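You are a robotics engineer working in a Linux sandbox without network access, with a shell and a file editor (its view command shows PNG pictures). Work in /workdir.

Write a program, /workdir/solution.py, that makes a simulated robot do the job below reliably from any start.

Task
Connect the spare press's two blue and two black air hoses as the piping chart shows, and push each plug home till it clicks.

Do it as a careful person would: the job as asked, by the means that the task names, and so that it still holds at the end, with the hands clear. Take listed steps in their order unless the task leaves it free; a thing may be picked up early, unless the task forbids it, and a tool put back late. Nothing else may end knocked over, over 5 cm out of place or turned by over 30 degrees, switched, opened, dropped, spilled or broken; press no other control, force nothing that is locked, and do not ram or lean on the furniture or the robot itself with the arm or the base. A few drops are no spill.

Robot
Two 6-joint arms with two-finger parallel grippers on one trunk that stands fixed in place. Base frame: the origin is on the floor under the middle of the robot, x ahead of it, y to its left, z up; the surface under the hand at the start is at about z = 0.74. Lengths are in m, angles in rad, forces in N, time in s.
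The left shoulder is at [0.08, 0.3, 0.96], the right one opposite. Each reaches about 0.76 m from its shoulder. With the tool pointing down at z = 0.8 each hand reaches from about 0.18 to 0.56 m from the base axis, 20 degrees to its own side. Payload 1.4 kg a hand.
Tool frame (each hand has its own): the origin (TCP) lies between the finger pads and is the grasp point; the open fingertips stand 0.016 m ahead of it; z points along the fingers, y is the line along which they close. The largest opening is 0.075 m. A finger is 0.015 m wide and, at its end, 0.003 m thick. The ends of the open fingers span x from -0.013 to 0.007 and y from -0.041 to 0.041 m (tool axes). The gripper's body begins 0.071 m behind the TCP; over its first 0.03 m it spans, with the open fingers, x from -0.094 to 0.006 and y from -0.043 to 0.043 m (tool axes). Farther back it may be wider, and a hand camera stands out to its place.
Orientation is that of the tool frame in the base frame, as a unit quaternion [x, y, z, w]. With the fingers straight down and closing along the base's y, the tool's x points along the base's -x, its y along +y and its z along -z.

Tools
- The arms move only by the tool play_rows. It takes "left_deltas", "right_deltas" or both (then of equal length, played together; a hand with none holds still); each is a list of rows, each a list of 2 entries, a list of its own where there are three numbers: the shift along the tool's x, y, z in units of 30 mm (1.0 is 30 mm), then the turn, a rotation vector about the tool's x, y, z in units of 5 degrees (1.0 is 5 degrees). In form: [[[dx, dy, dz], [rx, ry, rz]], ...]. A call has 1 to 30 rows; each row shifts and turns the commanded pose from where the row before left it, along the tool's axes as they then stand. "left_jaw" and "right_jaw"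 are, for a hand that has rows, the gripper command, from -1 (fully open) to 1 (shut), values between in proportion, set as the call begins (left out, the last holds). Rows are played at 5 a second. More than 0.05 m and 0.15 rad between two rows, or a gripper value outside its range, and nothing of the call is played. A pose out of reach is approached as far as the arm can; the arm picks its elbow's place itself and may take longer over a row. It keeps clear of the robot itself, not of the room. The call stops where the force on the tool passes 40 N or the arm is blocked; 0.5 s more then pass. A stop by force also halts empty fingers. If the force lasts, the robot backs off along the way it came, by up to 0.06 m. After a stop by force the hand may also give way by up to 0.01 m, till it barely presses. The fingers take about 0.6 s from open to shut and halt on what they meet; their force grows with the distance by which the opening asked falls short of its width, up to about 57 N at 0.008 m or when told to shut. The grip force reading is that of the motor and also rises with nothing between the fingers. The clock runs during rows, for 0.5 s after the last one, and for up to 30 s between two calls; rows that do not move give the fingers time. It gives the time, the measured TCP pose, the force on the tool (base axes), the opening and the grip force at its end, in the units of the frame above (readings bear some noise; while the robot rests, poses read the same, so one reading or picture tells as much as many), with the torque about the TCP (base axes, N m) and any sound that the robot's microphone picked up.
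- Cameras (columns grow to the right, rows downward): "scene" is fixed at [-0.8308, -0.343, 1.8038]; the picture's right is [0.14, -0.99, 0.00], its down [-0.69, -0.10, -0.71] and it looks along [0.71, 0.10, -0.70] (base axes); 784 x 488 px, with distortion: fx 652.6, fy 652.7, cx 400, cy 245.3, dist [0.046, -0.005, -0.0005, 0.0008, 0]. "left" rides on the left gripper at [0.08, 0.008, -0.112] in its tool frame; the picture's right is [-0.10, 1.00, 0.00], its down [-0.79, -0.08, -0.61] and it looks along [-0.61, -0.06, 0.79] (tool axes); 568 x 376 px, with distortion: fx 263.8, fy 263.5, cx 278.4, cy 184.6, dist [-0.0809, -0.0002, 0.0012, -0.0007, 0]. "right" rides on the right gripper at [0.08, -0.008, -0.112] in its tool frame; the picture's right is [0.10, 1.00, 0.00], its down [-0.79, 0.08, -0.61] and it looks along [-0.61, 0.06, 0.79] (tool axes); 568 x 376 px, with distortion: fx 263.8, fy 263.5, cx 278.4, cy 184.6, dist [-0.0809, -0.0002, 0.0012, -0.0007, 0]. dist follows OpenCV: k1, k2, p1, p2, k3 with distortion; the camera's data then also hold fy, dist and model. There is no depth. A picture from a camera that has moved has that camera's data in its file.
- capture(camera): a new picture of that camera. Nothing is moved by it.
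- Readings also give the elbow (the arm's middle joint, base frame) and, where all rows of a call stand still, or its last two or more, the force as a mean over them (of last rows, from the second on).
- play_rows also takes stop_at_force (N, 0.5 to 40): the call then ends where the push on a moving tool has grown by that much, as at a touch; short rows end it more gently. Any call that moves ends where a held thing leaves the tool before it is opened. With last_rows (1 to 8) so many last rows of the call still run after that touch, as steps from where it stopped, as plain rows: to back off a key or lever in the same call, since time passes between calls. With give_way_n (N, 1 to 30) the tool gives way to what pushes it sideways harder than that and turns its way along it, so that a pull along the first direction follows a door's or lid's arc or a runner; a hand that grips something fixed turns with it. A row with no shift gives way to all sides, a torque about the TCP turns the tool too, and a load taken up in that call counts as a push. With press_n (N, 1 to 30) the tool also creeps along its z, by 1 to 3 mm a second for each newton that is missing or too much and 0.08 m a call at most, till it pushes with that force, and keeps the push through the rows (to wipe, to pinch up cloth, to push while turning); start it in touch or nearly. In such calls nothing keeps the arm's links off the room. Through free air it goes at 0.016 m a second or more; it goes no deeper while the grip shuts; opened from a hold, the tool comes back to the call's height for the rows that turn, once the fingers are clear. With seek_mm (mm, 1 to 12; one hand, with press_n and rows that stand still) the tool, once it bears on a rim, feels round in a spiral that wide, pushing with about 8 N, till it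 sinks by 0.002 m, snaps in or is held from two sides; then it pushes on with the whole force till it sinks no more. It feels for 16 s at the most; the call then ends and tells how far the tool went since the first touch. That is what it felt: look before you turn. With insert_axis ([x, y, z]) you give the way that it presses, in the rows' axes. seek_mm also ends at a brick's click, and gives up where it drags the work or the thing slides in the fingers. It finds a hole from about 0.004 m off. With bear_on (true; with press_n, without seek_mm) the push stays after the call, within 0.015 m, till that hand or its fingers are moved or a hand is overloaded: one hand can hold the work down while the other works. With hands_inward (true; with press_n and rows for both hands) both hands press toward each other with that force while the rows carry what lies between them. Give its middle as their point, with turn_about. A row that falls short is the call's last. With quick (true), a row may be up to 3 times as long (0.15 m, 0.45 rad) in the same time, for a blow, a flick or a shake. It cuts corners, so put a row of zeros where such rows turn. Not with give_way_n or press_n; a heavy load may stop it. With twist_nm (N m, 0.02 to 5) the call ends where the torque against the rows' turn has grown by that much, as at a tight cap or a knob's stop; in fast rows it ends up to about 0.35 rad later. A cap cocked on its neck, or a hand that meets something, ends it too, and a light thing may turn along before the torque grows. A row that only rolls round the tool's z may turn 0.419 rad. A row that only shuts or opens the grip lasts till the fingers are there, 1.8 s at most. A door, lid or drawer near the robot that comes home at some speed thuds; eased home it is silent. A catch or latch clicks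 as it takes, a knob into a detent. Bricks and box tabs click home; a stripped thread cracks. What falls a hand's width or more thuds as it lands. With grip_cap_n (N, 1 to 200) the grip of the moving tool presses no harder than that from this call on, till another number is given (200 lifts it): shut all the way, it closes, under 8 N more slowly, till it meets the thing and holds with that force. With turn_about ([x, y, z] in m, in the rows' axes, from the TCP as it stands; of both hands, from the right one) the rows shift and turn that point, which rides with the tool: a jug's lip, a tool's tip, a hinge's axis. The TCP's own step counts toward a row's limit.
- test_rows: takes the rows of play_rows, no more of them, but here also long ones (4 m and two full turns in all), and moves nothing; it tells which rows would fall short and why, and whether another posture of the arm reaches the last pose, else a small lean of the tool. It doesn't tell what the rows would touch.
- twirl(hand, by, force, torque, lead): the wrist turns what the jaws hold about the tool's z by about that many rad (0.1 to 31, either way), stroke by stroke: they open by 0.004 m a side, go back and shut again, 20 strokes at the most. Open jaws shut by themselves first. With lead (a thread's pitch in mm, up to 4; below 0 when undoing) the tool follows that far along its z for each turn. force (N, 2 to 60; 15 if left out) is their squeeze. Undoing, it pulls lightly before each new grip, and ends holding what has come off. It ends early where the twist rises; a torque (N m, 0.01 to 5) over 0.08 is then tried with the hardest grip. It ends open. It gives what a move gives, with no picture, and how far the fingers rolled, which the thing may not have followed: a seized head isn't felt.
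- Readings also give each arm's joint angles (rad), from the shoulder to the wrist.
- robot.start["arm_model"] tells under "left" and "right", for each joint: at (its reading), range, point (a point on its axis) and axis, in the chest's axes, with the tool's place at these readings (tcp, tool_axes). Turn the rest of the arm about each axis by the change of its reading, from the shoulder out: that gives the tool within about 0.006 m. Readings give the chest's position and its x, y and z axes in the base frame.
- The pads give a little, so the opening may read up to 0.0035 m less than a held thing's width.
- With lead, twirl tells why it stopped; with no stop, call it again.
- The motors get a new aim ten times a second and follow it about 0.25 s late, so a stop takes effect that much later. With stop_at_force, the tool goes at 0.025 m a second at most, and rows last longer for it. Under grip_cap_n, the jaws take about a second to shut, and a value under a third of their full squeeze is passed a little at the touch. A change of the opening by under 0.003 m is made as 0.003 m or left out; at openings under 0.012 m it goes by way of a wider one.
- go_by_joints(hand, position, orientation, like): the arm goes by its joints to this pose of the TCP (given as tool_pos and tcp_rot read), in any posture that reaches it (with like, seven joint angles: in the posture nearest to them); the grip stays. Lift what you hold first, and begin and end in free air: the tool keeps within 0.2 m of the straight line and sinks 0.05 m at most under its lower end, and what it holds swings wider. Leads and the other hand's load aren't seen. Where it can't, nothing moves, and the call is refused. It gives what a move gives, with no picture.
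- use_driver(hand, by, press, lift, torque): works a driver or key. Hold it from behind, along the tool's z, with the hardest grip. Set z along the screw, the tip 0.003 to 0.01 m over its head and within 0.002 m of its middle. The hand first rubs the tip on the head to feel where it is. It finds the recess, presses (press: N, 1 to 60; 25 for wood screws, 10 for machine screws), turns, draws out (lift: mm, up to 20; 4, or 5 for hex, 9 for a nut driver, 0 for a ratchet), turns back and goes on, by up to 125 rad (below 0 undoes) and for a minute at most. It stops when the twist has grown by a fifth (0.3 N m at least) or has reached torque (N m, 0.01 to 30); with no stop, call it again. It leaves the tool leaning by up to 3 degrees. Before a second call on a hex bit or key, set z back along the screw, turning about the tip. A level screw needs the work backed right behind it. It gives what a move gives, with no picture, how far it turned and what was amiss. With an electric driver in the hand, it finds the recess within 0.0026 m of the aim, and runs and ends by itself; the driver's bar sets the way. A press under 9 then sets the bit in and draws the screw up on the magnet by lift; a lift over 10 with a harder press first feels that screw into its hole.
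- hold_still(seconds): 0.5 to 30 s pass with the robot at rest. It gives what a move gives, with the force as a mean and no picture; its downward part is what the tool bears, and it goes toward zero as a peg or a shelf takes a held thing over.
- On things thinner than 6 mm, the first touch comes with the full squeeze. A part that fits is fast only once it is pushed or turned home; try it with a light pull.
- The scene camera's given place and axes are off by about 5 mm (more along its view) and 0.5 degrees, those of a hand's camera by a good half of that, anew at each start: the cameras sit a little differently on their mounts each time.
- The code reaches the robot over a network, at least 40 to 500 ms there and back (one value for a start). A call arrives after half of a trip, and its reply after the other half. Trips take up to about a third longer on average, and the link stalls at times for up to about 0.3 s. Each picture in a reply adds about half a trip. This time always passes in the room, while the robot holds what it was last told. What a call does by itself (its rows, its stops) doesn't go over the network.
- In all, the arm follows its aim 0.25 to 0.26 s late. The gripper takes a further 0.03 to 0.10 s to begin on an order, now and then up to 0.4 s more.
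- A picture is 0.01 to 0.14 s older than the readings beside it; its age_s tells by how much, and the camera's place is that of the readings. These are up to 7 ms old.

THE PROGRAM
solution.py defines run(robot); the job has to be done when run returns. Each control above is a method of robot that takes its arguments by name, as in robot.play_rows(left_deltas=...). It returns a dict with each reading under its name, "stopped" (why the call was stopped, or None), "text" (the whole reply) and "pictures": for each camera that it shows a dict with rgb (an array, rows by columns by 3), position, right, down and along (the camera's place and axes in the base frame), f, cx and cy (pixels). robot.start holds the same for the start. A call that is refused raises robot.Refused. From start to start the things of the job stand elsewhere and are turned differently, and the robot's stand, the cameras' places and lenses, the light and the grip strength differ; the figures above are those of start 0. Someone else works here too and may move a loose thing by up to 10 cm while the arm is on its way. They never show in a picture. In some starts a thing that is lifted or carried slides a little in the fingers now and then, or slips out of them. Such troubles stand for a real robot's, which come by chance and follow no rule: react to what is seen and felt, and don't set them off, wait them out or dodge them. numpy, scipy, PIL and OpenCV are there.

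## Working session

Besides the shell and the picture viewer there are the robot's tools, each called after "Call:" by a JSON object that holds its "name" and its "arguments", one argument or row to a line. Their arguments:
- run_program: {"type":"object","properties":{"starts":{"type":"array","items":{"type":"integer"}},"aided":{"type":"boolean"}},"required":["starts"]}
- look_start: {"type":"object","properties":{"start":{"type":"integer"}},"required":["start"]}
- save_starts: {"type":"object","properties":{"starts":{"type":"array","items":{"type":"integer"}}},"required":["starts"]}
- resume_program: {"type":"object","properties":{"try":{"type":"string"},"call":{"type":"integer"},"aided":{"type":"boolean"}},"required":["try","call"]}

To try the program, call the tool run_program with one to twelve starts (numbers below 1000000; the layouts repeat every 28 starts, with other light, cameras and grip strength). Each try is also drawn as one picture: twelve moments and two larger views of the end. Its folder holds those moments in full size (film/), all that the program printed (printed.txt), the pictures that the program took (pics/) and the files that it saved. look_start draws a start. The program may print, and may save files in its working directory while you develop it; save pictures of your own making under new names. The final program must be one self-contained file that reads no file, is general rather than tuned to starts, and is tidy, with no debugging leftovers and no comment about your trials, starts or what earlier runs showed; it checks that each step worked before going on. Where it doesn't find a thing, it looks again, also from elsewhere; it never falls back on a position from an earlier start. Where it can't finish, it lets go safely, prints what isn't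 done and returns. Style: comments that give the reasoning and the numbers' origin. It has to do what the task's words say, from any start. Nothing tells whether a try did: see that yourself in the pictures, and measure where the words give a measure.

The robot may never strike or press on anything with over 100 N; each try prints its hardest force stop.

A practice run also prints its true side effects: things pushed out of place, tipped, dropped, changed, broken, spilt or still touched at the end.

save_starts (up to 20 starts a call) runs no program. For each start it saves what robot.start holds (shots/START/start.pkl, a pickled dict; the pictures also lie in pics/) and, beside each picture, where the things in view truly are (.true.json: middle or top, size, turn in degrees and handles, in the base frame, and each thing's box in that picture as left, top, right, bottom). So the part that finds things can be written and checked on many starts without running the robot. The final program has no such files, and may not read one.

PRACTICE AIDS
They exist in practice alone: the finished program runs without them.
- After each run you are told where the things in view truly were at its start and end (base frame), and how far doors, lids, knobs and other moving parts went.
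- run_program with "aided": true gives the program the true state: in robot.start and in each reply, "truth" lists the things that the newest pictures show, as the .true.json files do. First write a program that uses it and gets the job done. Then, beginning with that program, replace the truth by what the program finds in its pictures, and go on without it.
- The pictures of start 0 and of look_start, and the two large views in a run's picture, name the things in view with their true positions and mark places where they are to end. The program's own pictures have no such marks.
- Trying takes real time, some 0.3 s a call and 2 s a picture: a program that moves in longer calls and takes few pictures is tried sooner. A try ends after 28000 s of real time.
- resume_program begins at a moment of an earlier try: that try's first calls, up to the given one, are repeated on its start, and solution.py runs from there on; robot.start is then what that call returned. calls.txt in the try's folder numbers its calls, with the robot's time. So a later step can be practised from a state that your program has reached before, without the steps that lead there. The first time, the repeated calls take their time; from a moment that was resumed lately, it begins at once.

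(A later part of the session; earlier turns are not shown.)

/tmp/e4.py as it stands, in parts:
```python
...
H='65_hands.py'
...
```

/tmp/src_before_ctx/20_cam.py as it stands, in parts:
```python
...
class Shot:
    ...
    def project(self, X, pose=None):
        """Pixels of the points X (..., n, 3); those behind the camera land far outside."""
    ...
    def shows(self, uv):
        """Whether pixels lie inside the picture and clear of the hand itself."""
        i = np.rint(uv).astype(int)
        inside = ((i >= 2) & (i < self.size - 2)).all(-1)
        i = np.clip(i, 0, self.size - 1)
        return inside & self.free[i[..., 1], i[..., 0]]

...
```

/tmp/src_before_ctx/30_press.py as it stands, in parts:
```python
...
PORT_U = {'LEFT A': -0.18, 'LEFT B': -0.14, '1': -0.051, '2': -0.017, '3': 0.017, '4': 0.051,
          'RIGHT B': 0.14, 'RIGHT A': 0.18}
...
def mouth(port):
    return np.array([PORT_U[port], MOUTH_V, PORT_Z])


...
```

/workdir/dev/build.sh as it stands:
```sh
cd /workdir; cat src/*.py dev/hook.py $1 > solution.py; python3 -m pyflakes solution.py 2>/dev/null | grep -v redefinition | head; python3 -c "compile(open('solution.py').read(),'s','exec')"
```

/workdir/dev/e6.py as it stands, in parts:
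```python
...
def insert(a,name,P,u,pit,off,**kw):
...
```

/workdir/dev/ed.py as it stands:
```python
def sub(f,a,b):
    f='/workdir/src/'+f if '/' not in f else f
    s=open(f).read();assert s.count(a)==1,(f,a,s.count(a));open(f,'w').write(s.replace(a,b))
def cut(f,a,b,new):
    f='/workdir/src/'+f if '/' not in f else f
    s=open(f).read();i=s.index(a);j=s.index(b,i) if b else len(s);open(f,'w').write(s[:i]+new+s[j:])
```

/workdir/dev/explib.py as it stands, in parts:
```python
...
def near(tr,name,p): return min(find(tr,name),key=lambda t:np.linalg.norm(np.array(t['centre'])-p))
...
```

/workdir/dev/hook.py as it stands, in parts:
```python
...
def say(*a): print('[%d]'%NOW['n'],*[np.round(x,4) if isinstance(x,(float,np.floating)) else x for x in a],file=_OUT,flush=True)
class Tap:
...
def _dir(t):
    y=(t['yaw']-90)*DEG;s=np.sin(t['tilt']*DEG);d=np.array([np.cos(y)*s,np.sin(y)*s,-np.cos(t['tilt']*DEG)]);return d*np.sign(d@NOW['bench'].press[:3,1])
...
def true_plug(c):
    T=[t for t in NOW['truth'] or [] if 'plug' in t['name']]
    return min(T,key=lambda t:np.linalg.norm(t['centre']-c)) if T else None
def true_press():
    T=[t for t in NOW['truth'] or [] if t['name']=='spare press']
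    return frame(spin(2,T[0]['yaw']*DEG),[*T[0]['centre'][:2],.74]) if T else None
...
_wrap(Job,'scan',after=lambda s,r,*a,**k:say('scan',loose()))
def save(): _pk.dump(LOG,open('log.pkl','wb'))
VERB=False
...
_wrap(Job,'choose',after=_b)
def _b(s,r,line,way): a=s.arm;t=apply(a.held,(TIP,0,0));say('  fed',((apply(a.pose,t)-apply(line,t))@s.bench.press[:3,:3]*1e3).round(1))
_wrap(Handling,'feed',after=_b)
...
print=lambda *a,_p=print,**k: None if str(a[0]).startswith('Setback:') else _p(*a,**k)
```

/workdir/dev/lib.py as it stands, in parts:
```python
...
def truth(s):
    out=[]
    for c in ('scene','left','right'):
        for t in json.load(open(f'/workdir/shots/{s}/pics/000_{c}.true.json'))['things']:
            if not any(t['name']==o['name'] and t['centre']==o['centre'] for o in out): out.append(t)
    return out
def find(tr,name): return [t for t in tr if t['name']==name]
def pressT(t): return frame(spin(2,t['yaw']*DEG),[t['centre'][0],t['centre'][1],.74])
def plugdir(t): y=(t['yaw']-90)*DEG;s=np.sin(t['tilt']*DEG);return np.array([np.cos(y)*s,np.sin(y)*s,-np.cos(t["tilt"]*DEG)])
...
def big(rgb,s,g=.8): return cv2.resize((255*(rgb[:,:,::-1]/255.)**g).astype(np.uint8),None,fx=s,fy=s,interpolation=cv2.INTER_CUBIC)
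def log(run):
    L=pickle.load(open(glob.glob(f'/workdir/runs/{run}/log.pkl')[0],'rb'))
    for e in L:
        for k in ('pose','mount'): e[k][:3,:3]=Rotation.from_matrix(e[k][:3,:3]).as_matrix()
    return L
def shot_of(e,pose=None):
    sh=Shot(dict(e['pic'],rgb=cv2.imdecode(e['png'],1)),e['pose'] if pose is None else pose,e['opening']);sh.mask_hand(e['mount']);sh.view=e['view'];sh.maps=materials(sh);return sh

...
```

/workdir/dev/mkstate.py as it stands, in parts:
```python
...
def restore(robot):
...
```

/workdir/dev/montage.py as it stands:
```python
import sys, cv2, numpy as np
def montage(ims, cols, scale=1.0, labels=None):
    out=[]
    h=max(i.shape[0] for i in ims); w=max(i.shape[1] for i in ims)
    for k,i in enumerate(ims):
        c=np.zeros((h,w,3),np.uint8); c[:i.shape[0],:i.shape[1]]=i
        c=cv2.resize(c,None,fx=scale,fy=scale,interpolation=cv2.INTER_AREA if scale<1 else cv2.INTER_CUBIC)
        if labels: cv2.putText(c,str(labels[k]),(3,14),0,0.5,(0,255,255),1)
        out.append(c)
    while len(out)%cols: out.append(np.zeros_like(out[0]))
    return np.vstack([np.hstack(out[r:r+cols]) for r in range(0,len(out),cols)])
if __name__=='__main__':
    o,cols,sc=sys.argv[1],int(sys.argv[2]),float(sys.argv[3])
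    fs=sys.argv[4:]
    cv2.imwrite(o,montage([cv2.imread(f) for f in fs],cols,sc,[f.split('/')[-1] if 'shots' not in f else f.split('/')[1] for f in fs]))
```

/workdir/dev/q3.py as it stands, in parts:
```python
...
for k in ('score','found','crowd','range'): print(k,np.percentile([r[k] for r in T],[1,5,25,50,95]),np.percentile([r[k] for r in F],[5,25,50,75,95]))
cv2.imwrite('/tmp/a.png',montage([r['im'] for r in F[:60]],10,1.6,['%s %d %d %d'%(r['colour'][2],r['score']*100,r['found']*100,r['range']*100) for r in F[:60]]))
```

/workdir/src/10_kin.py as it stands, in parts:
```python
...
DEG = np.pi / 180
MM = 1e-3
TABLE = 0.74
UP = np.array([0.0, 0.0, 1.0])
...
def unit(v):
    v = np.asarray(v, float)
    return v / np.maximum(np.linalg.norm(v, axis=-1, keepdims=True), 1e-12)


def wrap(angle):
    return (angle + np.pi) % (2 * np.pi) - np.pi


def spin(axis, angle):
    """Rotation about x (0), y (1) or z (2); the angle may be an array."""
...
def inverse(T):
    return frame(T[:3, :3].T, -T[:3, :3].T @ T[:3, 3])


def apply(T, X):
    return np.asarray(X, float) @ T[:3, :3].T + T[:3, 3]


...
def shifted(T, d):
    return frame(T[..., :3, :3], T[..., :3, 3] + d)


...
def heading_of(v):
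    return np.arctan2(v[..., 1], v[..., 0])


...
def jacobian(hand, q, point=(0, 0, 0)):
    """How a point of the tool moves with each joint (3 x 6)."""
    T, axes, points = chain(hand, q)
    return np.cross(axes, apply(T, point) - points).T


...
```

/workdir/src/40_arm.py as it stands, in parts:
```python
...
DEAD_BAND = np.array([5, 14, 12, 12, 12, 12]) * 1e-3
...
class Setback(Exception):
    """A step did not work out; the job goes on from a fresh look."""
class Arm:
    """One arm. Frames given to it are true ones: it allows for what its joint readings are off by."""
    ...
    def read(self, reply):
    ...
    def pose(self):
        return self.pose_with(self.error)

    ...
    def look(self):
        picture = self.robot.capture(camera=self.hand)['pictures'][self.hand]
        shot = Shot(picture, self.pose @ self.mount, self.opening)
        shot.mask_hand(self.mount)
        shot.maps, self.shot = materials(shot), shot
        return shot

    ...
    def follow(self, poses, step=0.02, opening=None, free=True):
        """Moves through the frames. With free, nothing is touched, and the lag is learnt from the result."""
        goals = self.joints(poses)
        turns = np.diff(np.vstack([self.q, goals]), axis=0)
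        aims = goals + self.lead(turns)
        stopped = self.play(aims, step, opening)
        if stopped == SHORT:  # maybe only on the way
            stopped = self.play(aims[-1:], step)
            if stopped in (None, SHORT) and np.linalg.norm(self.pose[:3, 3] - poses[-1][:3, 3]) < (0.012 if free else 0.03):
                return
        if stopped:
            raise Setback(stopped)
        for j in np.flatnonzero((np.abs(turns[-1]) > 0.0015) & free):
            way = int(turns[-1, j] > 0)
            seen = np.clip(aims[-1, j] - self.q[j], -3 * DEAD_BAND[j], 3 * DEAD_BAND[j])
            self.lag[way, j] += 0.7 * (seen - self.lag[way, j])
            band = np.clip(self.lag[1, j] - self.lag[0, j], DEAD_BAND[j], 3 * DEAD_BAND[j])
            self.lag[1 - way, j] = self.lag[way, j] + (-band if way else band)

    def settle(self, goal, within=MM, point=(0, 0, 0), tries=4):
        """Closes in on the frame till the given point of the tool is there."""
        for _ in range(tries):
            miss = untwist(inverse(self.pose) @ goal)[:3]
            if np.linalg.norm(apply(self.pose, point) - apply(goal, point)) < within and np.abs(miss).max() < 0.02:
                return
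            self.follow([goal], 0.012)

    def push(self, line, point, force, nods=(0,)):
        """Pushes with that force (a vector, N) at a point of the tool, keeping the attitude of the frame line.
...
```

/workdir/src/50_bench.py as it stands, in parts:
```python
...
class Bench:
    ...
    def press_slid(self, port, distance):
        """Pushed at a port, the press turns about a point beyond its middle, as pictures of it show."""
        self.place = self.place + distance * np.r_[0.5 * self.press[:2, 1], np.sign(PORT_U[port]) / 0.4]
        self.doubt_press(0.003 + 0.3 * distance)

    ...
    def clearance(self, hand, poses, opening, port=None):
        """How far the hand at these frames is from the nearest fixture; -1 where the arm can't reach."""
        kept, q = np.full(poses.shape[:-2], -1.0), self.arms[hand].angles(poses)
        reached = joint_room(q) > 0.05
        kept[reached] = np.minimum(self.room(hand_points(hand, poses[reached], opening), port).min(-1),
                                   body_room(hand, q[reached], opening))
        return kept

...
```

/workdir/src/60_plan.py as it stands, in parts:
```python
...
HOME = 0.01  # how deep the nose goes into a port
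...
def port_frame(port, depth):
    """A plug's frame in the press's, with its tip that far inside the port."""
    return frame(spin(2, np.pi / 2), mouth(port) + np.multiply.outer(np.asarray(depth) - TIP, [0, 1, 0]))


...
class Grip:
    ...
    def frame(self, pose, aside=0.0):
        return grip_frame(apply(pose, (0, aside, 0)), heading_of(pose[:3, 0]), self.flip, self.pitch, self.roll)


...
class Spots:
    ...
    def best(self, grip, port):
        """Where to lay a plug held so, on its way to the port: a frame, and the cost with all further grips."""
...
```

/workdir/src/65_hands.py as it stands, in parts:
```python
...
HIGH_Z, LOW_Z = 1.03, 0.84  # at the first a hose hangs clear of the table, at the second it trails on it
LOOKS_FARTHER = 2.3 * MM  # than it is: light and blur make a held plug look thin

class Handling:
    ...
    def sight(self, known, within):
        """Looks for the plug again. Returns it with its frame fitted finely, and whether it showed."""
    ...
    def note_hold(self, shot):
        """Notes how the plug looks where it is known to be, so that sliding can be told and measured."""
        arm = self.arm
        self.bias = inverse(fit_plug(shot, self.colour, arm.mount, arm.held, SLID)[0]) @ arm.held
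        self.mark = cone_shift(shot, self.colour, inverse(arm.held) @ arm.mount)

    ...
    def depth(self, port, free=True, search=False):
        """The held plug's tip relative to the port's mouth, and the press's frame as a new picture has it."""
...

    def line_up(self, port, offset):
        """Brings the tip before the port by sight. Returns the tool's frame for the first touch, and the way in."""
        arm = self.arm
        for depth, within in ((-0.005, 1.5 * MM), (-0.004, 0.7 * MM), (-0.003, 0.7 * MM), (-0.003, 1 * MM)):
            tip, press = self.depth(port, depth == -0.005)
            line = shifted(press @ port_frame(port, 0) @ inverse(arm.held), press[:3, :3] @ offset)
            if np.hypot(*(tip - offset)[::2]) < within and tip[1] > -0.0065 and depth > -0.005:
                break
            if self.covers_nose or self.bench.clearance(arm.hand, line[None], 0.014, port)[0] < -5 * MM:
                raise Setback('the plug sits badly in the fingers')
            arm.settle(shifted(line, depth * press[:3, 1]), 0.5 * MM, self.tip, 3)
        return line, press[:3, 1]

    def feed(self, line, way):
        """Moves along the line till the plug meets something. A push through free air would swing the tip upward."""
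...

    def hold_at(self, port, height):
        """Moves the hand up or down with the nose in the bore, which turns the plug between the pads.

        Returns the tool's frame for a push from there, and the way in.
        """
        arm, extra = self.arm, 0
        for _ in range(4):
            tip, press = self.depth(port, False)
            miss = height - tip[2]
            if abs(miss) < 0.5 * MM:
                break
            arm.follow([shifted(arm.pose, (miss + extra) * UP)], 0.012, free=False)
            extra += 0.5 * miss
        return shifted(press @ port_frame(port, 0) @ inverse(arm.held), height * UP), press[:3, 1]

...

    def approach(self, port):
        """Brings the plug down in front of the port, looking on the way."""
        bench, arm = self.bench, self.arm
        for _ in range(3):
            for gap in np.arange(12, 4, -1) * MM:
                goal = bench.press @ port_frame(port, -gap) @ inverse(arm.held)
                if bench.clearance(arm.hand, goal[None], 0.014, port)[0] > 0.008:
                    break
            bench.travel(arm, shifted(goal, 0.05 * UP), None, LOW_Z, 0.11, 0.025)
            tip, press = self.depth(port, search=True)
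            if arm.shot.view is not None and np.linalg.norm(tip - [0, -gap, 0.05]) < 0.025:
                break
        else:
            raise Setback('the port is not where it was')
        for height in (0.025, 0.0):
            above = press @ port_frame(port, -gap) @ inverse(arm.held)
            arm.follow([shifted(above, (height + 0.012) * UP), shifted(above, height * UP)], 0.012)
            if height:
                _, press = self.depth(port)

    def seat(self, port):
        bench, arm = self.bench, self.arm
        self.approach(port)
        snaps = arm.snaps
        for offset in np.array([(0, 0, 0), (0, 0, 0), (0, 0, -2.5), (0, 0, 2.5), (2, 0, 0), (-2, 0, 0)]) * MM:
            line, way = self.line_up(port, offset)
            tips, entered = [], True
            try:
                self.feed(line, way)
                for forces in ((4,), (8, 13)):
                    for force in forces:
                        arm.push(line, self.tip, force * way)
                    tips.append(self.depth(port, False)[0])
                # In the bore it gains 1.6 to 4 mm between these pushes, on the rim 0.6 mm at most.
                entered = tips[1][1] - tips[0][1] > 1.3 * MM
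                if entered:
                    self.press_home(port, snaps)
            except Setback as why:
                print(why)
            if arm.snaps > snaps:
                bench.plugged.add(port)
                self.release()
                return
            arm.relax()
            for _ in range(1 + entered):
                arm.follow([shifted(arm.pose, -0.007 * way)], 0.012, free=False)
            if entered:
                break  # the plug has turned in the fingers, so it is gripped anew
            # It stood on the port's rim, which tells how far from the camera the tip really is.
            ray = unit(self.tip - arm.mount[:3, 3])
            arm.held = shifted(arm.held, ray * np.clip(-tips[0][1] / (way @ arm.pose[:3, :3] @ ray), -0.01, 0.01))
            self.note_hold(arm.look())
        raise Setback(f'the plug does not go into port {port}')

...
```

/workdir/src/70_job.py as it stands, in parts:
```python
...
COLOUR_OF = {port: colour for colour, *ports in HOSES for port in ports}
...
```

```bash
cd /workdir; python3 dev/mkstate.py 039_start24:540 039_start4:771 039_start20:605 039_start20:353 039_start24:196 039_start14:652; cat > dev/x8.py <<'E'

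def tru(H,port):
    tip,press=H.depth(port,False);t=true_plug((H.arm.pose@H.arm.held)[:3,3]);P=true_press()
    return 'est %s true %s tilt %.0f press %s'%((tip*1e3).round(1),((apply(inverse(P),t['centre']+.02*_dir(t))-mouth(port))*1e3).round(1),t['tilt']-90,(apply(P,mouth(port))[:2]*1e3).round())
def run(robot):
    robot=Tap(robot);j,H=restore(robot);b,arm=j.bench,H.arm
    tip=apply(inverse(b.press)@arm.pose,H.tip);port=min(PORT_U,key=lambda p:abs(PORT_U[p]-tip[0]));H.colour=COLOUR_OF[port];H.note_hold(arm.look())
    line,way=H.line_up(port,np.zeros(3));H.feed(line,way)
    for F in (4,8,11): arm.push(line,H.tip,F*way)
    print(port,tru(H,port))
    for F in (15,16.5,18,19.5,21,22.5):
        s=arm.snaps;r=arm.push(line,H.tip,F*(way-DOWN*UP),np.array([0,1,2,3,2,1,0,-1,-2,-3,-2,-1,0])*AMP/3*DEG)
        print(F,(r or '')[:20],'SNAP'*(arm.snaps>s),tru(H,port))
        if arm.snaps>s: break
E
echo "DOWN,AMP=0.1,4.5" > /tmp/p.py; sh dev/build.sh "dev/state.py /tmp/p.py dev/x8.py"
```

```text
(no output)
```

Call:
{"name": "resume_program", "arguments": {
  "try": "039_start24",
  "call": 540,
  "aided": true
}}

```text
start 24: the program ran to its end; ended at 771 s after 37 calls; force stops 0; side effects: air hose black1 a is still touched; picture: runs/041_start24/film.png
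truly, at the start (base frame, m): blue air hose middle [0.358, -0.359, 0.744]; blue hose plug middle [0.246, -0.372, 0.747], turned -97.0 degrees; blue hose plug middle [0.249, -0.33, 0.747], turned -105.0 degrees; blue air hose middle [0.42, -0.225, 0.744]; blue hose plug middle [0.325, -0.287, 0.747], turned -72.0 degrees; blue hose plug middle [0.309, -0.251, 0.747], turned -78.0 degrees; black air hose middle [0.388, 0.409, 0.744]; black hose plug middle [0.5, 0.43, 0.747], turned 87.0 degrees; black hose plug middle [0.5, 0.389, 0.747], turned 80.0 degrees; black air hose middle [0.358, 0.3, 0.744]; black hose plug middle [0.466, 0.334, 0.747], turned 94.0 degrees; black hose plug middle [0.471, 0.292, 0.747], turned 86.0 degrees; spare press middle [0.506, 0.03, 0.789], turned -79.0 degrees
truly, at the end (base frame, m): blue air hose middle [0.358, -0.359, 0.744]; blue hose plug middle [0.246, -0.372, 0.747], turned -97.0 degrees; blue hose plug middle [0.249, -0.33, 0.747], turned -105.0 degrees; blue air hose middle [0.417, -0.185, 0.744]; blue hose plug middle [0.308, -0.176, 0.747], turned -111.0 degrees; blue hose plug middle [0.306, -0.157, 0.747], turned -109.0 degrees; black air hose middle [0.359, 0.047, 0.758]; black hose plug middle [0.456, -0.005, 0.782], turned 63.0 degrees; black hose plug middle [0.416, 0.146, 0.785], turned 106.0 degrees; black air hose middle [0.377, -0.109, 0.777]; black hose plug middle [0.487, -0.124, 0.786], turned 103.0 degrees; black hose plug middle [0.465, -0.038, 0.786], turned 105.0 degrees; spare press middle [0.52, 0.029, 0.787], turned -75.0 degrees; piping chart middle [0.746, 0.061, 0.873], turned -94.0 degrees
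039_start24:540
3 est [2.9 1.  5.1] true [3.1 0.  6.6] tilt 2 press [466.  -3.]
15   est [ 2.7  7.3 -6.5] true [ 9.6 -3.4  8.3] tilt 46 press [466.  -3.]
16.5   est [ 2.7  9.8 -6.2] true [ 9.3 -3.5 10.1] tilt 54 press [466.  -3.]
18   est [ 2.6 10.6 -5.9] true [ 8.4 -3.2 10.7] tilt 57 press [466.  -3.]
19.5   est [ 1.1 12.5 -2.7] true [ 6.2 -3.3 14. ] tilt 59 press [467.  -3.]
21   est [ 0.9 12.6 -2.9] true [ 6.2 -3.3 14. ] tilt 59 press [467.  -3.]
22.5   est [ 0.6 12.9 -3. ] true [ 6.  -3.5 14.2] tilt 60 press [467.  -3.]
```

```bash
cd /workdir; head -12 runs/041_start24/log.txt | cut -c1-170; tail -22 runs/041_start24/calls.txt | head -8 | cut -c1-150
```

```text
[4]   tip [-2.8 -5.  -1. ] [ 0. -0.]   true [-2.6 -5.7  0.6] dir [3. 2.] press [519.  29.]
[9]   tip [-1.3 -3.1 -1.9] [-0.  0.]   true [-1.1 -4.  -0.4] dir [3. 2.] press [519.  29.]
[13]   tip [ 0.1 -3.4 -1. ] [-0. -0.]   true [ 0.8 -4.6  0.6] dir [3. 2.] press [519.  29.]
[16]   tip [-0.3 -2.4 -0. ] [0. 0.]   true [ 0.5 -3.3  1.6] dir [4. 2.] press [519.  29.]
[21]   fed [0.5 3.7 3.8]
[25]   tip [2.9 1.  5.1] [ 1. -1.]   true [3.1 0.  6.6] dir [3. 2.] press [519.  29.]
[27]   tip [ 2.7  7.3 -6.5] [1. 2.]   true [ 9.6 -3.4  8.3] dir [23. 41.] press [519.  29.]
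[29]   tip [ 2.7  9.8 -6.2] [1. 1.]   true [ 9.3 -3.5 10.1] dir [21. 46.] press [519.  29.]
[31]   tip [ 2.6 10.6 -5.9] [1. 1.]   true [ 8.4 -3.2 10.7] dir [20. 48.] press [519.  29.]
[33]   tip [ 1.1 12.5 -2.7] [2. 1.]   true [ 6.2 -3.3 14. ] dir [20. 49.] press [520.  29.]
[35]   tip [ 0.9 12.6 -2.9] [2. 0.]   true [ 6.2 -3.3 14. ] dir [20. 49.] press [520.  29.]
[37]   tip [ 0.6 12.9 -3. ] [2. 0.]   true [ 6.  -3.5 14.2] dir [19. 50.] press [520.  29.]
556 731.0 s capture
557 732.1 s play_rows
558 732.9 s play_rows
559 733.7 s play_rows
560 734.5 s play_rows
561 735.3 s play_rows
562 736.3 s play_rows
563 737.3 s play_rows
```

```bash
cd /workdir; cat > /tmp/e.py <<'E'
exec(open('/workdir/dev/ed.py').read())
cut('65_hands.py','    def line_up(','    def hold_at(','''    def line_up(self, port, offset, gap):
        """Brings the tip before the port by sight. Returns the tool's frame for the first touch, and the way in.

        It creeps up from gap away, since friction spoils a small move least when the joints keep their direction.
        """
        arm = self.arm
        tip, press = self.depth(port)
        for attempt in range(4):
            line, way = shifted(press @ port_frame(port, 0) @ inverse(arm.held), press[:3, :3] @ offset), press[:3, 1]
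            if attempt and np.hypot(*(tip - offset)[::2]) < (0.5 + 0.2 * attempt) * MM:
                break
            if self.covers_nose or self.bench.clearance(arm.hand, line[None], 0.014, port)[0] < -5 * MM:
                raise Setback('the plug sits badly in the fingers')
            for depth in np.linspace(-gap, -3.5 * MM, 5):
                arm.follow([shifted(line, depth * way)], 0.012)
            tip, press = self.depth(port, False)
        return line, way

    def feed(self, line, way):
        """Moves along the line till the plug meets something. Returns how far its tip then is beside the line.

        A push through free air would swing the tip upward.
        """
        arm = self.arm
        for depth in np.arange(-2, 14, 1.5) * MM:
            goal = shifted(line, depth * way)
            arm.follow([goal], 0.012, free=False)
            miss = apply(goal, self.tip) - apply(arm.pose, self.tip)
            if way @ miss > 2.8 * MM:
                break
        return np.linalg.norm(np.cross(way, miss))

''')
sub('/workdir/dev/x8.py','H.line_up(port,np.zeros(3))','H.line_up(port,np.zeros(3),.009)')
E
python3 /tmp/e.py; sh dev/build.sh "dev/state.py /tmp/p.py dev/x8.py"
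```

```text
(no output)
```

Call:
{"name": "resume_program", "arguments": {
  "try": "039_start24",
  "call": 540,
  "aided": true
}}

```text
start 24: the program ran to its end; ended at 760 s after 42 calls; force stops 0; side effects: air hose black1 a is still touched; picture: runs/042_start24/film.png
truly, at the start (base frame, m): blue air hose middle [0.358, -0.359, 0.744]; blue hose plug middle [0.246, -0.372, 0.747], turned -97.0 degrees; blue hose plug middle [0.249, -0.33, 0.747], turned -105.0 degrees; blue air hose middle [0.42, -0.225, 0.744]; blue hose plug middle [0.325, -0.287, 0.747], turned -72.0 degrees; blue hose plug middle [0.309, -0.251, 0.747], turned -78.0 degrees; black air hose middle [0.388, 0.409, 0.744]; black hose plug middle [0.5, 0.43, 0.747], turned 87.0 degrees; black hose plug middle [0.5, 0.389, 0.747], turned 80.0 degrees; black air hose middle [0.358, 0.3, 0.744]; black hose plug middle [0.466, 0.334, 0.747], turned 94.0 degrees; black hose plug middle [0.471, 0.292, 0.747], turned 86.0 degrees; spare press middle [0.506, 0.03, 0.789], turned -79.0 degrees
truly, at the end (base frame, m): blue air hose middle [0.358, -0.359, 0.744]; blue hose plug middle [0.246, -0.372, 0.747], turned -97.0 degrees; blue hose plug middle [0.249, -0.33, 0.747], turned -105.0 degrees; blue air hose middle [0.417, -0.185, 0.744]; blue hose plug middle [0.308, -0.176, 0.747], turned -113.0 degrees; blue hose plug middle [0.306, -0.157, 0.747], turned -108.0 degrees; black air hose middle [0.347, 0.046, 0.777]; black hose plug middle [0.456, -0.005, 0.785], turned 101.0 degrees; black hose plug middle [0.416, 0.146, 0.786], turned 107.0 degrees; black air hose middle [0.377, -0.108, 0.777]; black hose plug middle [0.487, -0.124, 0.786], turned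 103.0 degrees; black hose plug middle [0.464, -0.038, 0.786], turned 105.0 degrees; spare press middle [0.519, 0.029, 0.787], turned -75.0 degrees; piping chart middle [0.746, 0.061, 0.873], turned -94.0 degrees
039_start24:540
3 est [1.  1.  2.2] true [1.2 0.5 3.6] tilt 2 press [466.  -3.]
15   est [-0.   7.5 -0.2] true [0.9 5.9 0.6] tilt 2 press [466.  -3.]
16.5  SNAP est [-0.  10.7 -0. ] true [ 0.9 10.   0.6] tilt 2 press [466.  -3.]
```

```bash
cd /workdir; head -7 runs/042_start24/log.txt | cut -c1-120
```

```text
[4]   tip [-2.8 -5.  -1. ] [ 0. -0.]   true [-2.6 -5.7  0.6] dir [3. 2.] press [519.  29.]
[11]   tip [ 2.  -2.8  2.4] [0. 0.]   true [ 2.4 -3.9  3.6] dir [4. 2.] press [519.  29.]
[17]   tip [ 3.1 -2.3  7.3] [0. 0.]   true [ 3.6 -3.2  8.6] dir [4. 2.] press [519.  29.]
[23]   tip [ 1.  -3.2  1.3] [0. 0.]   true [ 1.4 -3.6  2.6] dir [4. 2.] press [519.  29.]
[29]   tip [-0.6 -1.8  1.5] [-0.  0.]   true [ 0.4 -2.4  3.6] dir [3. 2.] press [519.  29.]
[34]   fed [1.4 1.1 2. ]
[38]   tip [1.  1.  2.2] [ 1. -0.]   true [1.2 0.5 3.6] dir [3. 2.] press [519.  29.]
```

```bash
cd /workdir; cat > dev/x9.py <<'E'

def run(robot):
    global VERB
    robot=Tap(robot);j,H=restore(robot);b,arm=j.bench,H.arm
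    tip=apply(inverse(b.press)@arm.pose,H.tip);port=min(PORT_U,key=lambda p:abs(PORT_U[p]-tip[0]));H.colour=COLOUR_OF[port];H.note_hold(arm.look())
    f=Arm.play
    def play(s,aims,*a,**k):
        q=s.q;r=f(s,aims,*a,**k);say('aim-q0',((aims[-1]-q)*1e3).round().astype(int),'moved',((s.q-q)*1e3).round(1),'left',((aims[-1]-s.q)*1e3).round().astype(int),'tip',((apply(inverse(b.press)@arm.pose,H.tip)-mouth(port))*1e3).round(1));return r
    Arm.play=play;say(arm.q,jacobian(arm.hand,arm.q,H.tip).T@b.press[:3,:3])
    line,way=H.line_up(port,np.zeros(3),.009)
E
sh dev/build.sh "dev/state.py /tmp/p.py dev/x9.py"
```

```text
(no output)
```

Call:
{"name": "resume_program", "arguments": {
  "try": "039_start24",
  "call": 540,
  "aided": true
}}

```text
start 24: the program ran to its end; ended at 742 s after 29 calls; force stops 0; side effects: air hose black1 a is still touched; picture: runs/043_start24/film.png
truly, at the start (base frame, m): blue air hose middle [0.358, -0.359, 0.744]; blue hose plug middle [0.246, -0.372, 0.747], turned -97.0 degrees; blue hose plug middle [0.249, -0.33, 0.747], turned -105.0 degrees; blue air hose middle [0.42, -0.225, 0.744]; blue hose plug middle [0.325, -0.287, 0.747], turned -72.0 degrees; blue hose plug middle [0.309, -0.251, 0.747], turned -78.0 degrees; black air hose middle [0.388, 0.409, 0.744]; black hose plug middle [0.5, 0.43, 0.747], turned 87.0 degrees; black hose plug middle [0.5, 0.389, 0.747], turned 80.0 degrees; black air hose middle [0.358, 0.3, 0.744]; black hose plug middle [0.466, 0.334, 0.747], turned 94.0 degrees; black hose plug middle [0.471, 0.292, 0.747], turned 86.0 degrees; spare press middle [0.506, 0.03, 0.789], turned -79.0 degrees
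truly, at the end (base frame, m): blue air hose middle [0.358, -0.359, 0.744]; blue hose plug middle [0.246, -0.372, 0.747], turned -97.0 degrees; blue hose plug middle [0.249, -0.33, 0.747], turned -105.0 degrees; blue air hose middle [0.417, -0.185, 0.744]; blue hose plug middle [0.308, -0.176, 0.747], turned -113.0 degrees; blue hose plug middle [0.306, -0.157, 0.747], turned -108.0 degrees; black air hose middle [0.34, 0.049, 0.778]; black hose plug middle [0.443, -0.008, 0.788], turned 102.0 degrees; black hose plug middle [0.416, 0.146, 0.786], turned 106.0 degrees; black air hose middle [0.377, -0.108, 0.778]; black hose plug middle [0.486, -0.124, 0.786], turned 103.0 degrees; black hose plug middle [0.464, -0.038, 0.786], turned 105.0 degrees; spare press middle [0.519, 0.029, 0.787], turned -75.0 degrees; piping chart middle [0.746, 0.061, 0.873], turned -94.0 degrees
039_start24:540
```

```bash
cd /workdir; grep -av "  tip" runs/043_start24/log.txt | cut -c1-150 | tr -s ' ' | head -22
```

```text
[3] [-0.6892 0.9758 1.0982 0.9373 0.1941 0.852 ] [[-0.3165 0.3914 0. ]
 [-0.1393 -0.1031 -0.4829]
 [-0.2582 -0.1911 -0.2642]
 [-0.2055 -0.1521 -0.0207]
 [-0.1106 0.1448 0.0214]
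 [ 0.0188 -0.0015 -0.0006]]
[6] aim-q0 [-15 -29 38 -33 15 24] moved [-6.9 -3.4 24.9 -9.4 7. 4.9] left [ -9 -26 13 -24 7 19] tip [-5.4 -9.7 -5.2]
[7] aim-q0 [ -7 -31 -17 -29 -17 21] moved [ -1. 0.2 -1.9 -14.2 -2.4 7.4] left [ -6 -31 -15 -15 -15 14] tip [-1.3 -8. -4.5]
[8] aim-q0 [ 7 -33 -24 20 -17 -17] moved [ 5.1 -0.5 -7.4 15.9 -5. -9.1] left [ 2 -33 -17 4 -12 -8] tip [-3.8 -7.7 -2.8]
[9] aim-q0 [ -5 -23 -26 -22 11 16] moved [ -4.1 -0.1 -12.4 -2.2 3.3 -0.2] left [ -1 -23 -14 -19 7 16] tip [ 0.9 -6.1 0.6]
[10] aim-q0 [ 9 14 -19 -7 -14 -3] moved [ 4.4 2. -3.8 -2.9 -0.2 -1.8] left [ 4 12 -15 -4 -14 -2] tip [ 0.8 -3.5 0.7]
[12] aim-q0 [-15 -44 38 -23 -15 25] moved [-6.5 -3.4 16.5 -4.8 -1.8 6.9] left [ -9 -40 21 -18 -13 18] tip [ 0.4 -8.2 -2. ]
[13] aim-q0 [ 4 -44 19 10 -5 13] moved [ 3.1 -6.1 12.6 7.1 0. 4. ] left [ 0 -38 7 3 -5 9] tip [-4.4 -9.8 -2.5]
[14] aim-q0 [ -1 8 -33 -16 -8 -15] moved [ -0.3 2.4 -23.8 -4.1 -0.1 -9. ] left [ 0 5 -9 -12 -8 -6] tip [ 2.3 -5.1 2.7]
[15] aim-q0 [ 7 10 -6 10 -9 17] moved [ 3.9 0.7 -0.3 10.2 -1. 5.1] left [ 3 9 -6 -1 -8 12] tip [-0.8 -5.2 2.2]
[16] aim-q0 [ 4 16 -18 -20 -4 -13] moved [ 0.1 0.8 -1.4 -0.7 1. -5.2] left [ 4 15 -17 -19 -5 -8] tip [-0.7 -4.7 2.2]
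[18] aim-q0 [-16 -36 41 -32 0 25] moved [ -6.3 -3.5 24.2 -13.1 0.2 4.1] left [-10 -33 17 -19 0 21] tip [-1.7 -9.4 -2.1]
[19] aim-q0 [ 2 -13 -24 3 -4 21] moved [ 3.6 1.4 -10. 1.4 0.2 2.8] left [ -2 -14 -14 2 -4 18] tip [-0.7 -6.4 -0.2]
[20] aim-q0 [ -4 12 -20 6 -8 -11] moved [-2.5 0.9 -9.1 7.3 -1.5 -4.7] left [ -2 11 -10 -2 -7 -6] tip [ 0.9 -7.1 1.5]
[21] aim-q0 [ 8 16 -15 -13 1 -5] moved [ 4.5 0.6 -1.9 0.9 1.5 -7.2] left [ 3 15 -13 -14 0 2] tip [-0.5 -4.9 1.8]
[22] aim-q0 [ 5 22 -21 0 -13 22] moved [ 0.6 0.9 -6. 0.6 -1.5 7. ] left [ 5 21 -15 0 -12 15] tip [ 0.9 -4. 2.9]
[24] aim-q0 [-17 -31 42 -28 3 21] moved [-10.2 -4. 32.3 -9.7 1.3 7.1] left [ -6 -27 10 -18 2 14] tip [ -1.8 -12. -3.4]
```

```bash
cd /workdir; cat > /tmp/e.py <<'E'
exec(open('/workdir/dev/ed.py').read())
cut('65_hands.py','    def line_up(','    def approach(','''    def line_at(self, port, press):
        """The tool's frame with the tip in the port's mouth, and the way in."""
        return press @ port_frame(port, 0) @ inverse(self.arm.held), press[:3, 1]

    def line_up(self, port, offset):
        """Brings the tip before the port by sight. Returns the tool's frame for the first touch, and the way in."""
        arm = self.arm
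        for depth, within in ((-0.005, 1.5 * MM), (-0.004, 0.7 * MM), (-0.003, 0.7 * MM), (-0.003, 1 * MM)):
            tip, press = self.depth(port, depth == -0.005)
            line, way = self.line_at(port, shifted(press, press[:3, :3] @ offset))
            if np.hypot(*(tip - offset)[::2]) < within and tip[1] > -0.0065 and depth > -0.005:
                break
            if self.covers_nose or self.bench.clearance(arm.hand, line[None], 0.014, port)[0] < -5 * MM:
                raise Setback('the plug sits badly in the fingers')
            arm.settle(shifted(line, depth * way), 0.5 * MM, self.tip, 3)
        return line, way

    def feed(self, line, way):
        """Moves along the line till the plug meets something. Returns how far its tip then is beside the line.

        A push through free air would swing the tip upward.
        """
        arm = self.arm
        for depth in np.arange(-1, 14, 2) * MM:
            goal = shifted(line, depth * way)
            arm.follow([goal], 0.012, free=False)
            miss = apply(goal, self.tip) - apply(arm.pose, self.tip)
            if way @ miss > 2.8 * MM or np.linalg.norm(np.cross(way, miss)) > 3 * MM:
                break
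        return np.linalg.norm(np.cross(way, miss))

    def press_home(self, port, snaps):
        """Pushes ever harder till the plug snaps in, but not so hard that the press slides away.

        A straight plug takes 16 to 20 N, and one cocked by 4 degrees more than the press stands at its ends.
        Its tilt is not known that well, so it is rocked up and down through the straight.
        """
        arm, force, slides = self.arm, 15.0, 0
        tip, press = self.depth(port, False)
        while force < 26 and slides < 3 and np.hypot(*tip[::2]) < 4 * MM:
            line, way = self.line_at(port, press)
            # The soft wrist would ride up under a level push, and leaning on the press helps to hold it.
            arm.push(line, self.tip, force * (way - (0.1 + 0.1 * slides) * UP), ROCKING * (4.5 + slides) * DEG)
            slid = way @ (apply(arm.pose, self.tip) - apply(line, self.tip)) - (HOME if arm.snaps > snaps else HOME / 2)
            if slid > 4 * MM:
                self.bench.press_slid(port, slid)
            if arm.snaps > snaps:
                return
            before, (tip, press) = apply(press, mouth(port)), self.depth(port, False)
            moved = way @ (apply(press, mouth(port)) - before) > 4 * MM
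            force, slides = force + 1.5 * (not moved), slides + moved

''')
sub('65_hands.py','''            tips, entered = [], True
            try:
                self.feed(line, way)
                for forces in ((4,), (8, 13)):
                    for force in forces:
                        arm.push(line, self.tip, force * way)
                    tips.append(self.depth(port, False)[0])
                # In the bore it gains 1.6 to 4 mm between these pushes, on the rim 0.6 mm at most.
                entered = tips[1][1] - tips[0][1] > 1.3 * MM
                if entered:
                    self.press_home(port, snaps)
''','''            tips, entered = [], False
            try:
                if self.feed(line, way) < 3 * MM:
                    entered = True
                    for force, nods in ((4, (0,)), (11, ROCKING * 2.5 * DEG)):
                        arm.push(line, self.tip, force * way, nods)
                        tips.append(self.depth(port, False)[0])
                    # In the bore it gains 1.6 to 4 mm between these pushes, on the rim 0.6 mm at most.
                    entered = tips[1][1] - tips[0][1] > 1.3 * MM
                if entered:
                    self.press_home(port, snaps)
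''')
sub('65_hands.py','''            # It stood on the port's rim, which tells how far from the camera the tip really is.
            ray = unit(self.tip - arm.mount[:3, 3])
            arm.held = shifted(arm.held, ray * np.clip(-tips[0][1] / (way @ arm.pose[:3, :3] @ ray), -0.01, 0.01))
            self.note_hold(arm.look())
''','''            if tips:  # it stood on the port's rim, which tells how far from the camera the tip really is
                ray = unit(self.tip - arm.mount[:3, 3])
                arm.held = shifted(arm.held, ray * np.clip(-tips[0][1] / (way @ arm.pose[:3, :3] @ ray), -0.01, 0.01))
                self.note_hold(arm.look())
''')
sub('65_hands.py',"LOOKS_FARTHER =","ROCKING = np.array([0, 1, 2, 3, 2, 1, 0, -1, -2, -3, -2, -1, 0]) / 3  # up and down once, in 2.6 s\nLOOKS_FARTHER =")
sub('40_arm.py',"-3 * DEAD_BAND[j], 3 * DEAD_BAND[j])","-3.5 * DEAD_BAND[j], 3.5 * DEAD_BAND[j])")
sub('40_arm.py',"DEAD_BAND[j], 3 * DEAD_BAND[j])","DEAD_BAND[j], 4.5 * DEAD_BAND[j])")
sub('/workdir/dev/hook.py',"def save(): ","""MOVES=[]
_play=Arm.play
def _p(s,aims,*a,**k):
    q=s.q;fr=_sys._getframe(1);r=_play(s,aims,*a,**k)
    if len(aims): MOVES.append(dict(n=NOW['n'],hand=s.hand,q0=q,aims=np.array(aims),q1=s.q,r=r,by=fr.f_code.co_name,free=fr.f_locals.get('free'),held=s.held is not None,lag=s.lag.copy(),goals=fr.f_locals.get('goals')))
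    return r
Arm.play=_p
def save(): _pk.dump(MOVES,open('moves.pkl','wb'));""")
sub('/workdir/dev/hook.py',"say('  fed',","say('  fed',")
E
python3 /tmp/e.py; cat > dev/x8.py <<'E'

def run(robot):
    robot=Tap(robot);j,H=restore(robot);b,arm=j.bench,H.arm
    tip=apply(inverse(b.press)@arm.pose,H.tip);port=min(PORT_U,key=lambda p:abs(PORT_U[p]-tip[0]));H.colour=COLOUR_OF[port];H.note_hold(arm.look())
    H.approach=lambda port:None
    try: H.seat(port);print('seated')
    except Setback as w: print(w)
E
sh dev/build.sh "dev/state.py dev/x8.py"
```

```text
(no output)
```

Call:
{"name": "resume_program", "arguments": {
  "try": "039_start4",
  "call": 771,
  "aided": true
}}

```text
start 4: the program ran to its end; ended at 1154 s after 28 calls; force stops 0; side effects: none; picture: runs/044_start4/film.png
truly, at the start (base frame, m): blue air hose middle [0.313, -0.256, 0.746]; blue hose plug middle [0.205, -0.295, 0.747], turned -73.0 degrees; blue hose plug middle [0.2, -0.256, 0.747], turned -66.0 degrees; blue air hose middle [0.518, -0.182, 0.749]; blue hose plug middle [0.589, -0.102, 0.747], turned -35.0 degrees; blue hose plug middle [0.613, -0.13, 0.748], turned -53.0 degrees; black air hose middle [0.388, 0.409, 0.744]; black hose plug middle [0.5, 0.43, 0.747], turned 87.0 degrees; black hose plug middle [0.5, 0.388, 0.747], turned 79.0 degrees; black air hose middle [0.368, 0.28, 0.744]; black hose plug middle [0.466, 0.337, 0.747], turned 107.0 degrees; black hose plug middle [0.479, 0.298, 0.747], turned 99.0 degrees; spare press middle [0.506, 0.043, 0.787], turned -98.0 degrees
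truly, at the end (base frame, m): blue air hose middle [0.353, 0.296, 0.754]; blue hose plug middle [0.455, 0.376, 0.747], turned 112.0 degrees; blue hose plug middle [0.462, 0.231, 0.785], turned 72.0 degrees; blue air hose middle [0.518, -0.183, 0.749]; blue hose plug middle [0.589, -0.103, 0.747], turned -34.0 degrees; blue hose plug middle [0.613, -0.13, 0.748], turned -53.0 degrees; black air hose middle [0.325, -0.023, 0.767]; black hose plug middle [0.43, 0.002, 0.786], turned -97.0 degrees; black hose plug middle [0.417, -0.085, 0.786], turned -101.0 degrees; black air hose middle [0.354, 0.126, 0.777]; black hose plug middle [0.434, 0.037, 0.786], turned 76.0 degrees; black hose plug middle [0.456, 0.191, 0.786], turned 84.0 degrees; spare press middle [0.507, 0.043, 0.787], turned -98.0 degrees; piping chart middle [0.734, 0.06, 0.873], turned -91.0 degrees
039_start4:771
seated
```

Call:
{"name": "resume_program", "arguments": {
  "try": "039_start20",
  "call": 605,
  "aided": true
}}

```text
start 20: the program ran to its end; ended at 901 s after 21 calls; force stops 0; side effects: none; picture: runs/045_start20/film.png
truly, at the start (base frame, m): blue air hose middle [-0.049, -0.499, 0.744]; blue hose plug middle [-0.148, -0.442, 0.747], turned -134.0 degrees; blue hose plug middle [-0.122, -0.412, 0.747], turned -141.0 degrees; blue air hose middle [0.088, -0.589, 0.745]; blue hose plug middle [-0.025, -0.569, 0.747], turned -119.0 degrees; blue hose plug middle [-0.011, -0.532, 0.747], turned 11.0 degrees; black air hose middle [0.375, -0.022, 0.744]; black hose plug middle [0.488, -0.028, 0.747], turned 74.0 degrees; black hose plug middle [0.479, -0.068, 0.747], turned 66.0 degrees; black air hose middle [0.357, -0.106, 0.744]; black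 hose plug middle [0.468, -0.128, 0.747], turned 66.0 degrees; black hose plug middle [0.453, -0.166, 0.747], turned 58.0 degrees; spare press middle [0.272, -0.431, 0.789], turned -123.0 degrees; piping chart middle [0.445, -0.609, 0.873], turned -138.0 degrees
truly, at the end (base frame, m): blue air hose middle [-0.048, -0.499, 0.744]; blue hose plug middle [-0.147, -0.443, 0.747], turned -133.0 degrees; blue hose plug middle [-0.121, -0.412, 0.747], turned -128.0 degrees; blue air hose middle [0.129, -0.634, 0.744]; blue hose plug middle [0.015, -0.596, 0.747], turned 80.0 degrees; blue hose plug middle [0.035, -0.59, 0.747], turned -115.0 degrees; black air hose middle [0.127, -0.488, 0.78]; black hose plug middle [0.199, -0.573, 0.789], turned 61.0 degrees; black hose plug middle [0.239, -0.494, 0.788], turned 63.0 degrees; black air hose middle [0.217, -0.253, 0.759]; black hose plug middle [0.317, -0.167, 0.747], turned 114.0 degrees; black hose plug middle [0.328, -0.325, 0.786], turned 61.0 degrees; spare press middle [0.325, -0.481, 0.789], turned -118.0 degrees; piping chart middle [0.475, -0.625, 0.873], turned -130.0 degrees
039_start20:605
seated
```

```bash
cd /workdir; for r in 044_start4 045_start20; do grep -a -A30 fed runs/$r/log.txt | cut -c1-120; done
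```

```text
[17]   fed [-0.2  0.9 -0. ]
[19]   tip [-0.2  1.3  0.4] [-0. -0.]   true [0.3 0.7 1.2] dir [3. 1.] press [506.  43.]
[21]   tip [-0.2  5.1  0.2] [-0.  1.]   true [2.4 4.7 0.6] dir [8. 2.] press [506.  43.]
[22]   tip [-0.2  5.1  0.2] [-0.  1.]   true [2.4 4.7 0.6] dir [8. 2.] press [506.  43.]
[24]   tip [-0.2  6.1  0.2] [-0.  1.]   true [2.3 5.7 0.6] dir [8. 2.] press [506.  43.]
[25]    > ['heard: snap']
[25]   pushes 4:3.0/1 11:8.0/2 15:5.9/0 16:10.2/0
[10]   fed [ 0.2  1.7 -0.5]
[12]   tip [-0.1  3.  -0.4] [-0. -1.]   true [-0.3  2.6  1.6] dir [ 0. -1.] press [ 325. -481.]
[14]   tip [-0.1  6.1 -0.5] [-0.  1.]   true [-0.4  5.7  1.2] dir [1. 1.] press [ 325. -481.]
[15]   tip [-0.1  6.  -0.4] [-0.  1.]   true [-0.4  5.7  1.2] dir [1. 1.] press [ 325. -481.]
[17]   tip [-0.1  7.1 -0.3] [-0.  1.]   true [1.  4.6 1.2] dir [-0.  1.] press [ 325. -481.]
[18]    > ['heard: snap']
[18]   pushes 4:4.2/-0 11:8.8/0 15:7.3/-0 16:11.2/0
```

```bash
cd /workdir; grep -a "shoved\|room wanted" runs/039_start{18,20,11,14}/log.txt | cut -d: -f2- | cut -c1-150; cat > /tmp/t.py <<'E'
import sys;sys.path.insert(0,'/workdir/dev')
from lib import *
for s in range(28):
    tr=truth(s);p=find(tr,'spare press')[0];P=pressT(p)
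    pl=[t for t in tr if 'plug' in t['name']]
    print(s,'z%.3f'%p['centre'][2],' '.join(t['name'][2]+'(%d,%d,%d%s)'%(*(apply(inverse(P),t['centre'])[:2]*1e2).round(),wrap(heading_of(plugdir(t))-heading_of(P[:3,1]))/DEG,'^' if t['centre'][2]>.7485 else '') for t in pl if 'blue' in t['name']))
E
python3 /tmp/t.py
```

```text
[13] room wanted (0.024, 0.048)
[28] shoved RIGHT A 0.03 F 13.0 moved [ 8.4  2.8 25. ] err [2.1 2.4] room [13, 13, 13, 13, 11, 9, 13, 13]
[15] room wanted (0.042, 0.03)
[46] shoved LEFT A 0.03 F 26.0802 moved [-0.3 -0.1  0.5] err [0.5 1.1] room [13, 13, 13, -2, -17, -8, 13, 13]
[73] shoved LEFT A 0.03 F 25.2228 moved [-7.6 -0.2 27. ] err [-0.3  0.7] room [13, 13, 13, 13, 10, -2, 5, 13]
[105] shoved RIGHT A 0.0261 F 22.6115 moved [ 6.  11.5 71.6] err [0.6 2.5] room [13, 13, 13, 13, 13, 13, 13, 13]
[23] room wanted (0.042, 0.036000000000000004)
[47] shoved LEFT A 0.03 F 18.4373 moved [-6.5 -0.7 21.1] err [-0.5 -0.4] room [13, 13, 10, 0, -1, -9, 13, 13]
[74] shoved RIGHT A 0.03 F 18.4337 moved [-2.1  1.  37.3] err [-1.3  1.5] room [13, 13, 10, 2, 8, 13, 13, 13]
[13] room wanted (0.006, 0.042)
[39] shoved RIGHT A 0.03 F 18.118 moved [ 6.4  0.1 17.2] err [-1.6  5.6] room [13, 13, 13, 13, 5, 8, 13, 13]
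[63] shoved LEFT A 0.013 F 18.103 moved [ 2.6 -1.4 28.2] err [-2.1  3.8] room [13, 13, 13, 13, 13, 11, 13, 13]
0 z0.787 u(33,-37,137) u(29,-34,127) u(27,-22,158) u(23,-21,150)
1 z0.787 u(34,-35,170) u(30,-34,165) u(31,-23,163) u(27,-22,155)
2 z0.787 u(30,-29,176) u(26,-29,175) u(18,-19,131) u(22,-21,153)
3 z0.787 u(39,-30,-158) u(35,-32,-167) u(33,-10,153) u(29,-8,144)
4 z0.787 u(38,-25,-155) u(34,-26,-148) u(13,10,-117) u(16,13,-135)
5 z0.787 u(39,-34,176) u(34,-34,170) u(33,-15,137) u(30,-12,129)
6 z0.787 u(41,-23,177) u(37,-23,170) u(31,-12,153) u(27,-11,145)
7 z0.787 u(27,-33,170) u(23,-33,164) u(33,-26,176) u(29,-26,176)
8 z0.787 u(42,-29,164) u(37,-29,156) u(35,-17,142) u(31,-14,134)
9 z0.787 u(43,-23,172) u(39,-23,165) u(38,-13,-143) u(34,-16,-152)
10 z0.787 u(35,-31,-164) u(31,-32,-171) u(33,-22,-159) u(29,-24,-170)
11 z0.787 u(35,-19,-176) u(31,-20,176) u(39,-8,168) u(35,-7,165)
12 z0.787 u(41,-27,-145) u(37,-29,-153) u(36,-17,176) u(30,-17,164^)
13 z0.787 u(36,-25,-180) u(31,-25,171) u(32,-3,-151) u(29,-6,-162)
14 z0.787 u(26,-28,176) u(22,-27,168) u(27,-22,178) u(23,-22,170)
15 z0.787 u(34,-30,148) u(31,-28,140) u(32,-10,149) u(28,-8,140)
16 z0.787 u(38,-7,-160) u(22,-7,144) u(32,-24,164) u(28,-23,158)
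17 z0.787 u(45,-14,-175) u(41,-15,176) u(34,-24,-162) u(30,-26,-170)
18 z0.789 u(37,-23,-160) u(34,-24,-168) u(26,-13,-129) u(23,-15,-132)
19 z0.787 u(38,-30,-159) u(34,-32,-158) u(26,-18,158) u(22,-16,146)
20 z0.789 u(24,-35,168) u(20,-34,162) u(28,-17,-175) u(24,-18,-45)
21 z0.787 u(45,-18,-179) u(41,-18,173) u(35,-10,-162) u(32,-11,-171)
22 z0.787 u(37,-10,-167) u(33,-11,-176)
23 z0.787 u(32,-30,-155) u(28,-31,-166) u(33,-20,178) u(31,-20,176)
24 z0.789 u(35,-33,162) u(30,-32,153) u(28,-24,-173) u(24,-25,-179)
25 z0.787 u(31,-31,165) u(27,-30,158) u(28,-19,166) u(24,-18,157)
26 z0.787 u(31,-31,140) u(28,-29,132) u(34,-15,152) u(30,-13,144)
27 z0.787 u(41,-24,-132) u(38,-27,-136) u(31,-11,-168) u(25,-12,169^)
```

```bash
cd /workdir; cat > dev/near.py <<'E'
# near.py RUN:nmax:u:v ... : crop of the look (before call nmax) that shows press point (u,v in cm) best
import sys;sys.path.insert(0,'/workdir/dev')
from lib import *
ims=[]
for a in sys.argv[1:]:
    run,rng,u,v=a.split(':');lo,hi=map(int,rng.split('-'));best=None
    for e in log(run):
        if not lo<=e['n']<=hi or e['place'] is None: continue
        X=apply(frame(spin(2,e['place'][2]),(*e['place'][:2],TABLE)),(float(u)/100,float(v)/100,0));sh=shot_of(e);uv=sh.project(X[None])[0]
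        if not sh.shows(uv[None])[0]: continue
        c=np.linalg.norm(X-sh.pose[:3,3])+.0006*np.linalg.norm(uv-(284,130))
        if best is None or c<best[0]: best=c,sh,uv,e['n']
    _,sh,uv,n=best;x,y=int(np.clip(uv[0]-120,0,568-240)),int(np.clip(uv[1]-90,0,376-180))
    im=big(sh.rgb[y:y+180,x:x+240],2);cv2.putText(im,'%s %d'%(run,n),(4,16),0,.5,(0,255,255));ims.append(im)
while len(ims)%2: ims.append(ims[0]*0)
cv2.imwrite('/tmp/a.png',np.vstack([np.hstack(ims[i:i+2]) for i in range(0,len(ims),2)]))
E
python3 dev/near.py 039_start18:0-14:22:-2 039_start20:0-15:22:-4 039_start24:0-60:23:-6 039_start4:0-60:20:12
```

```text
(no output)
```

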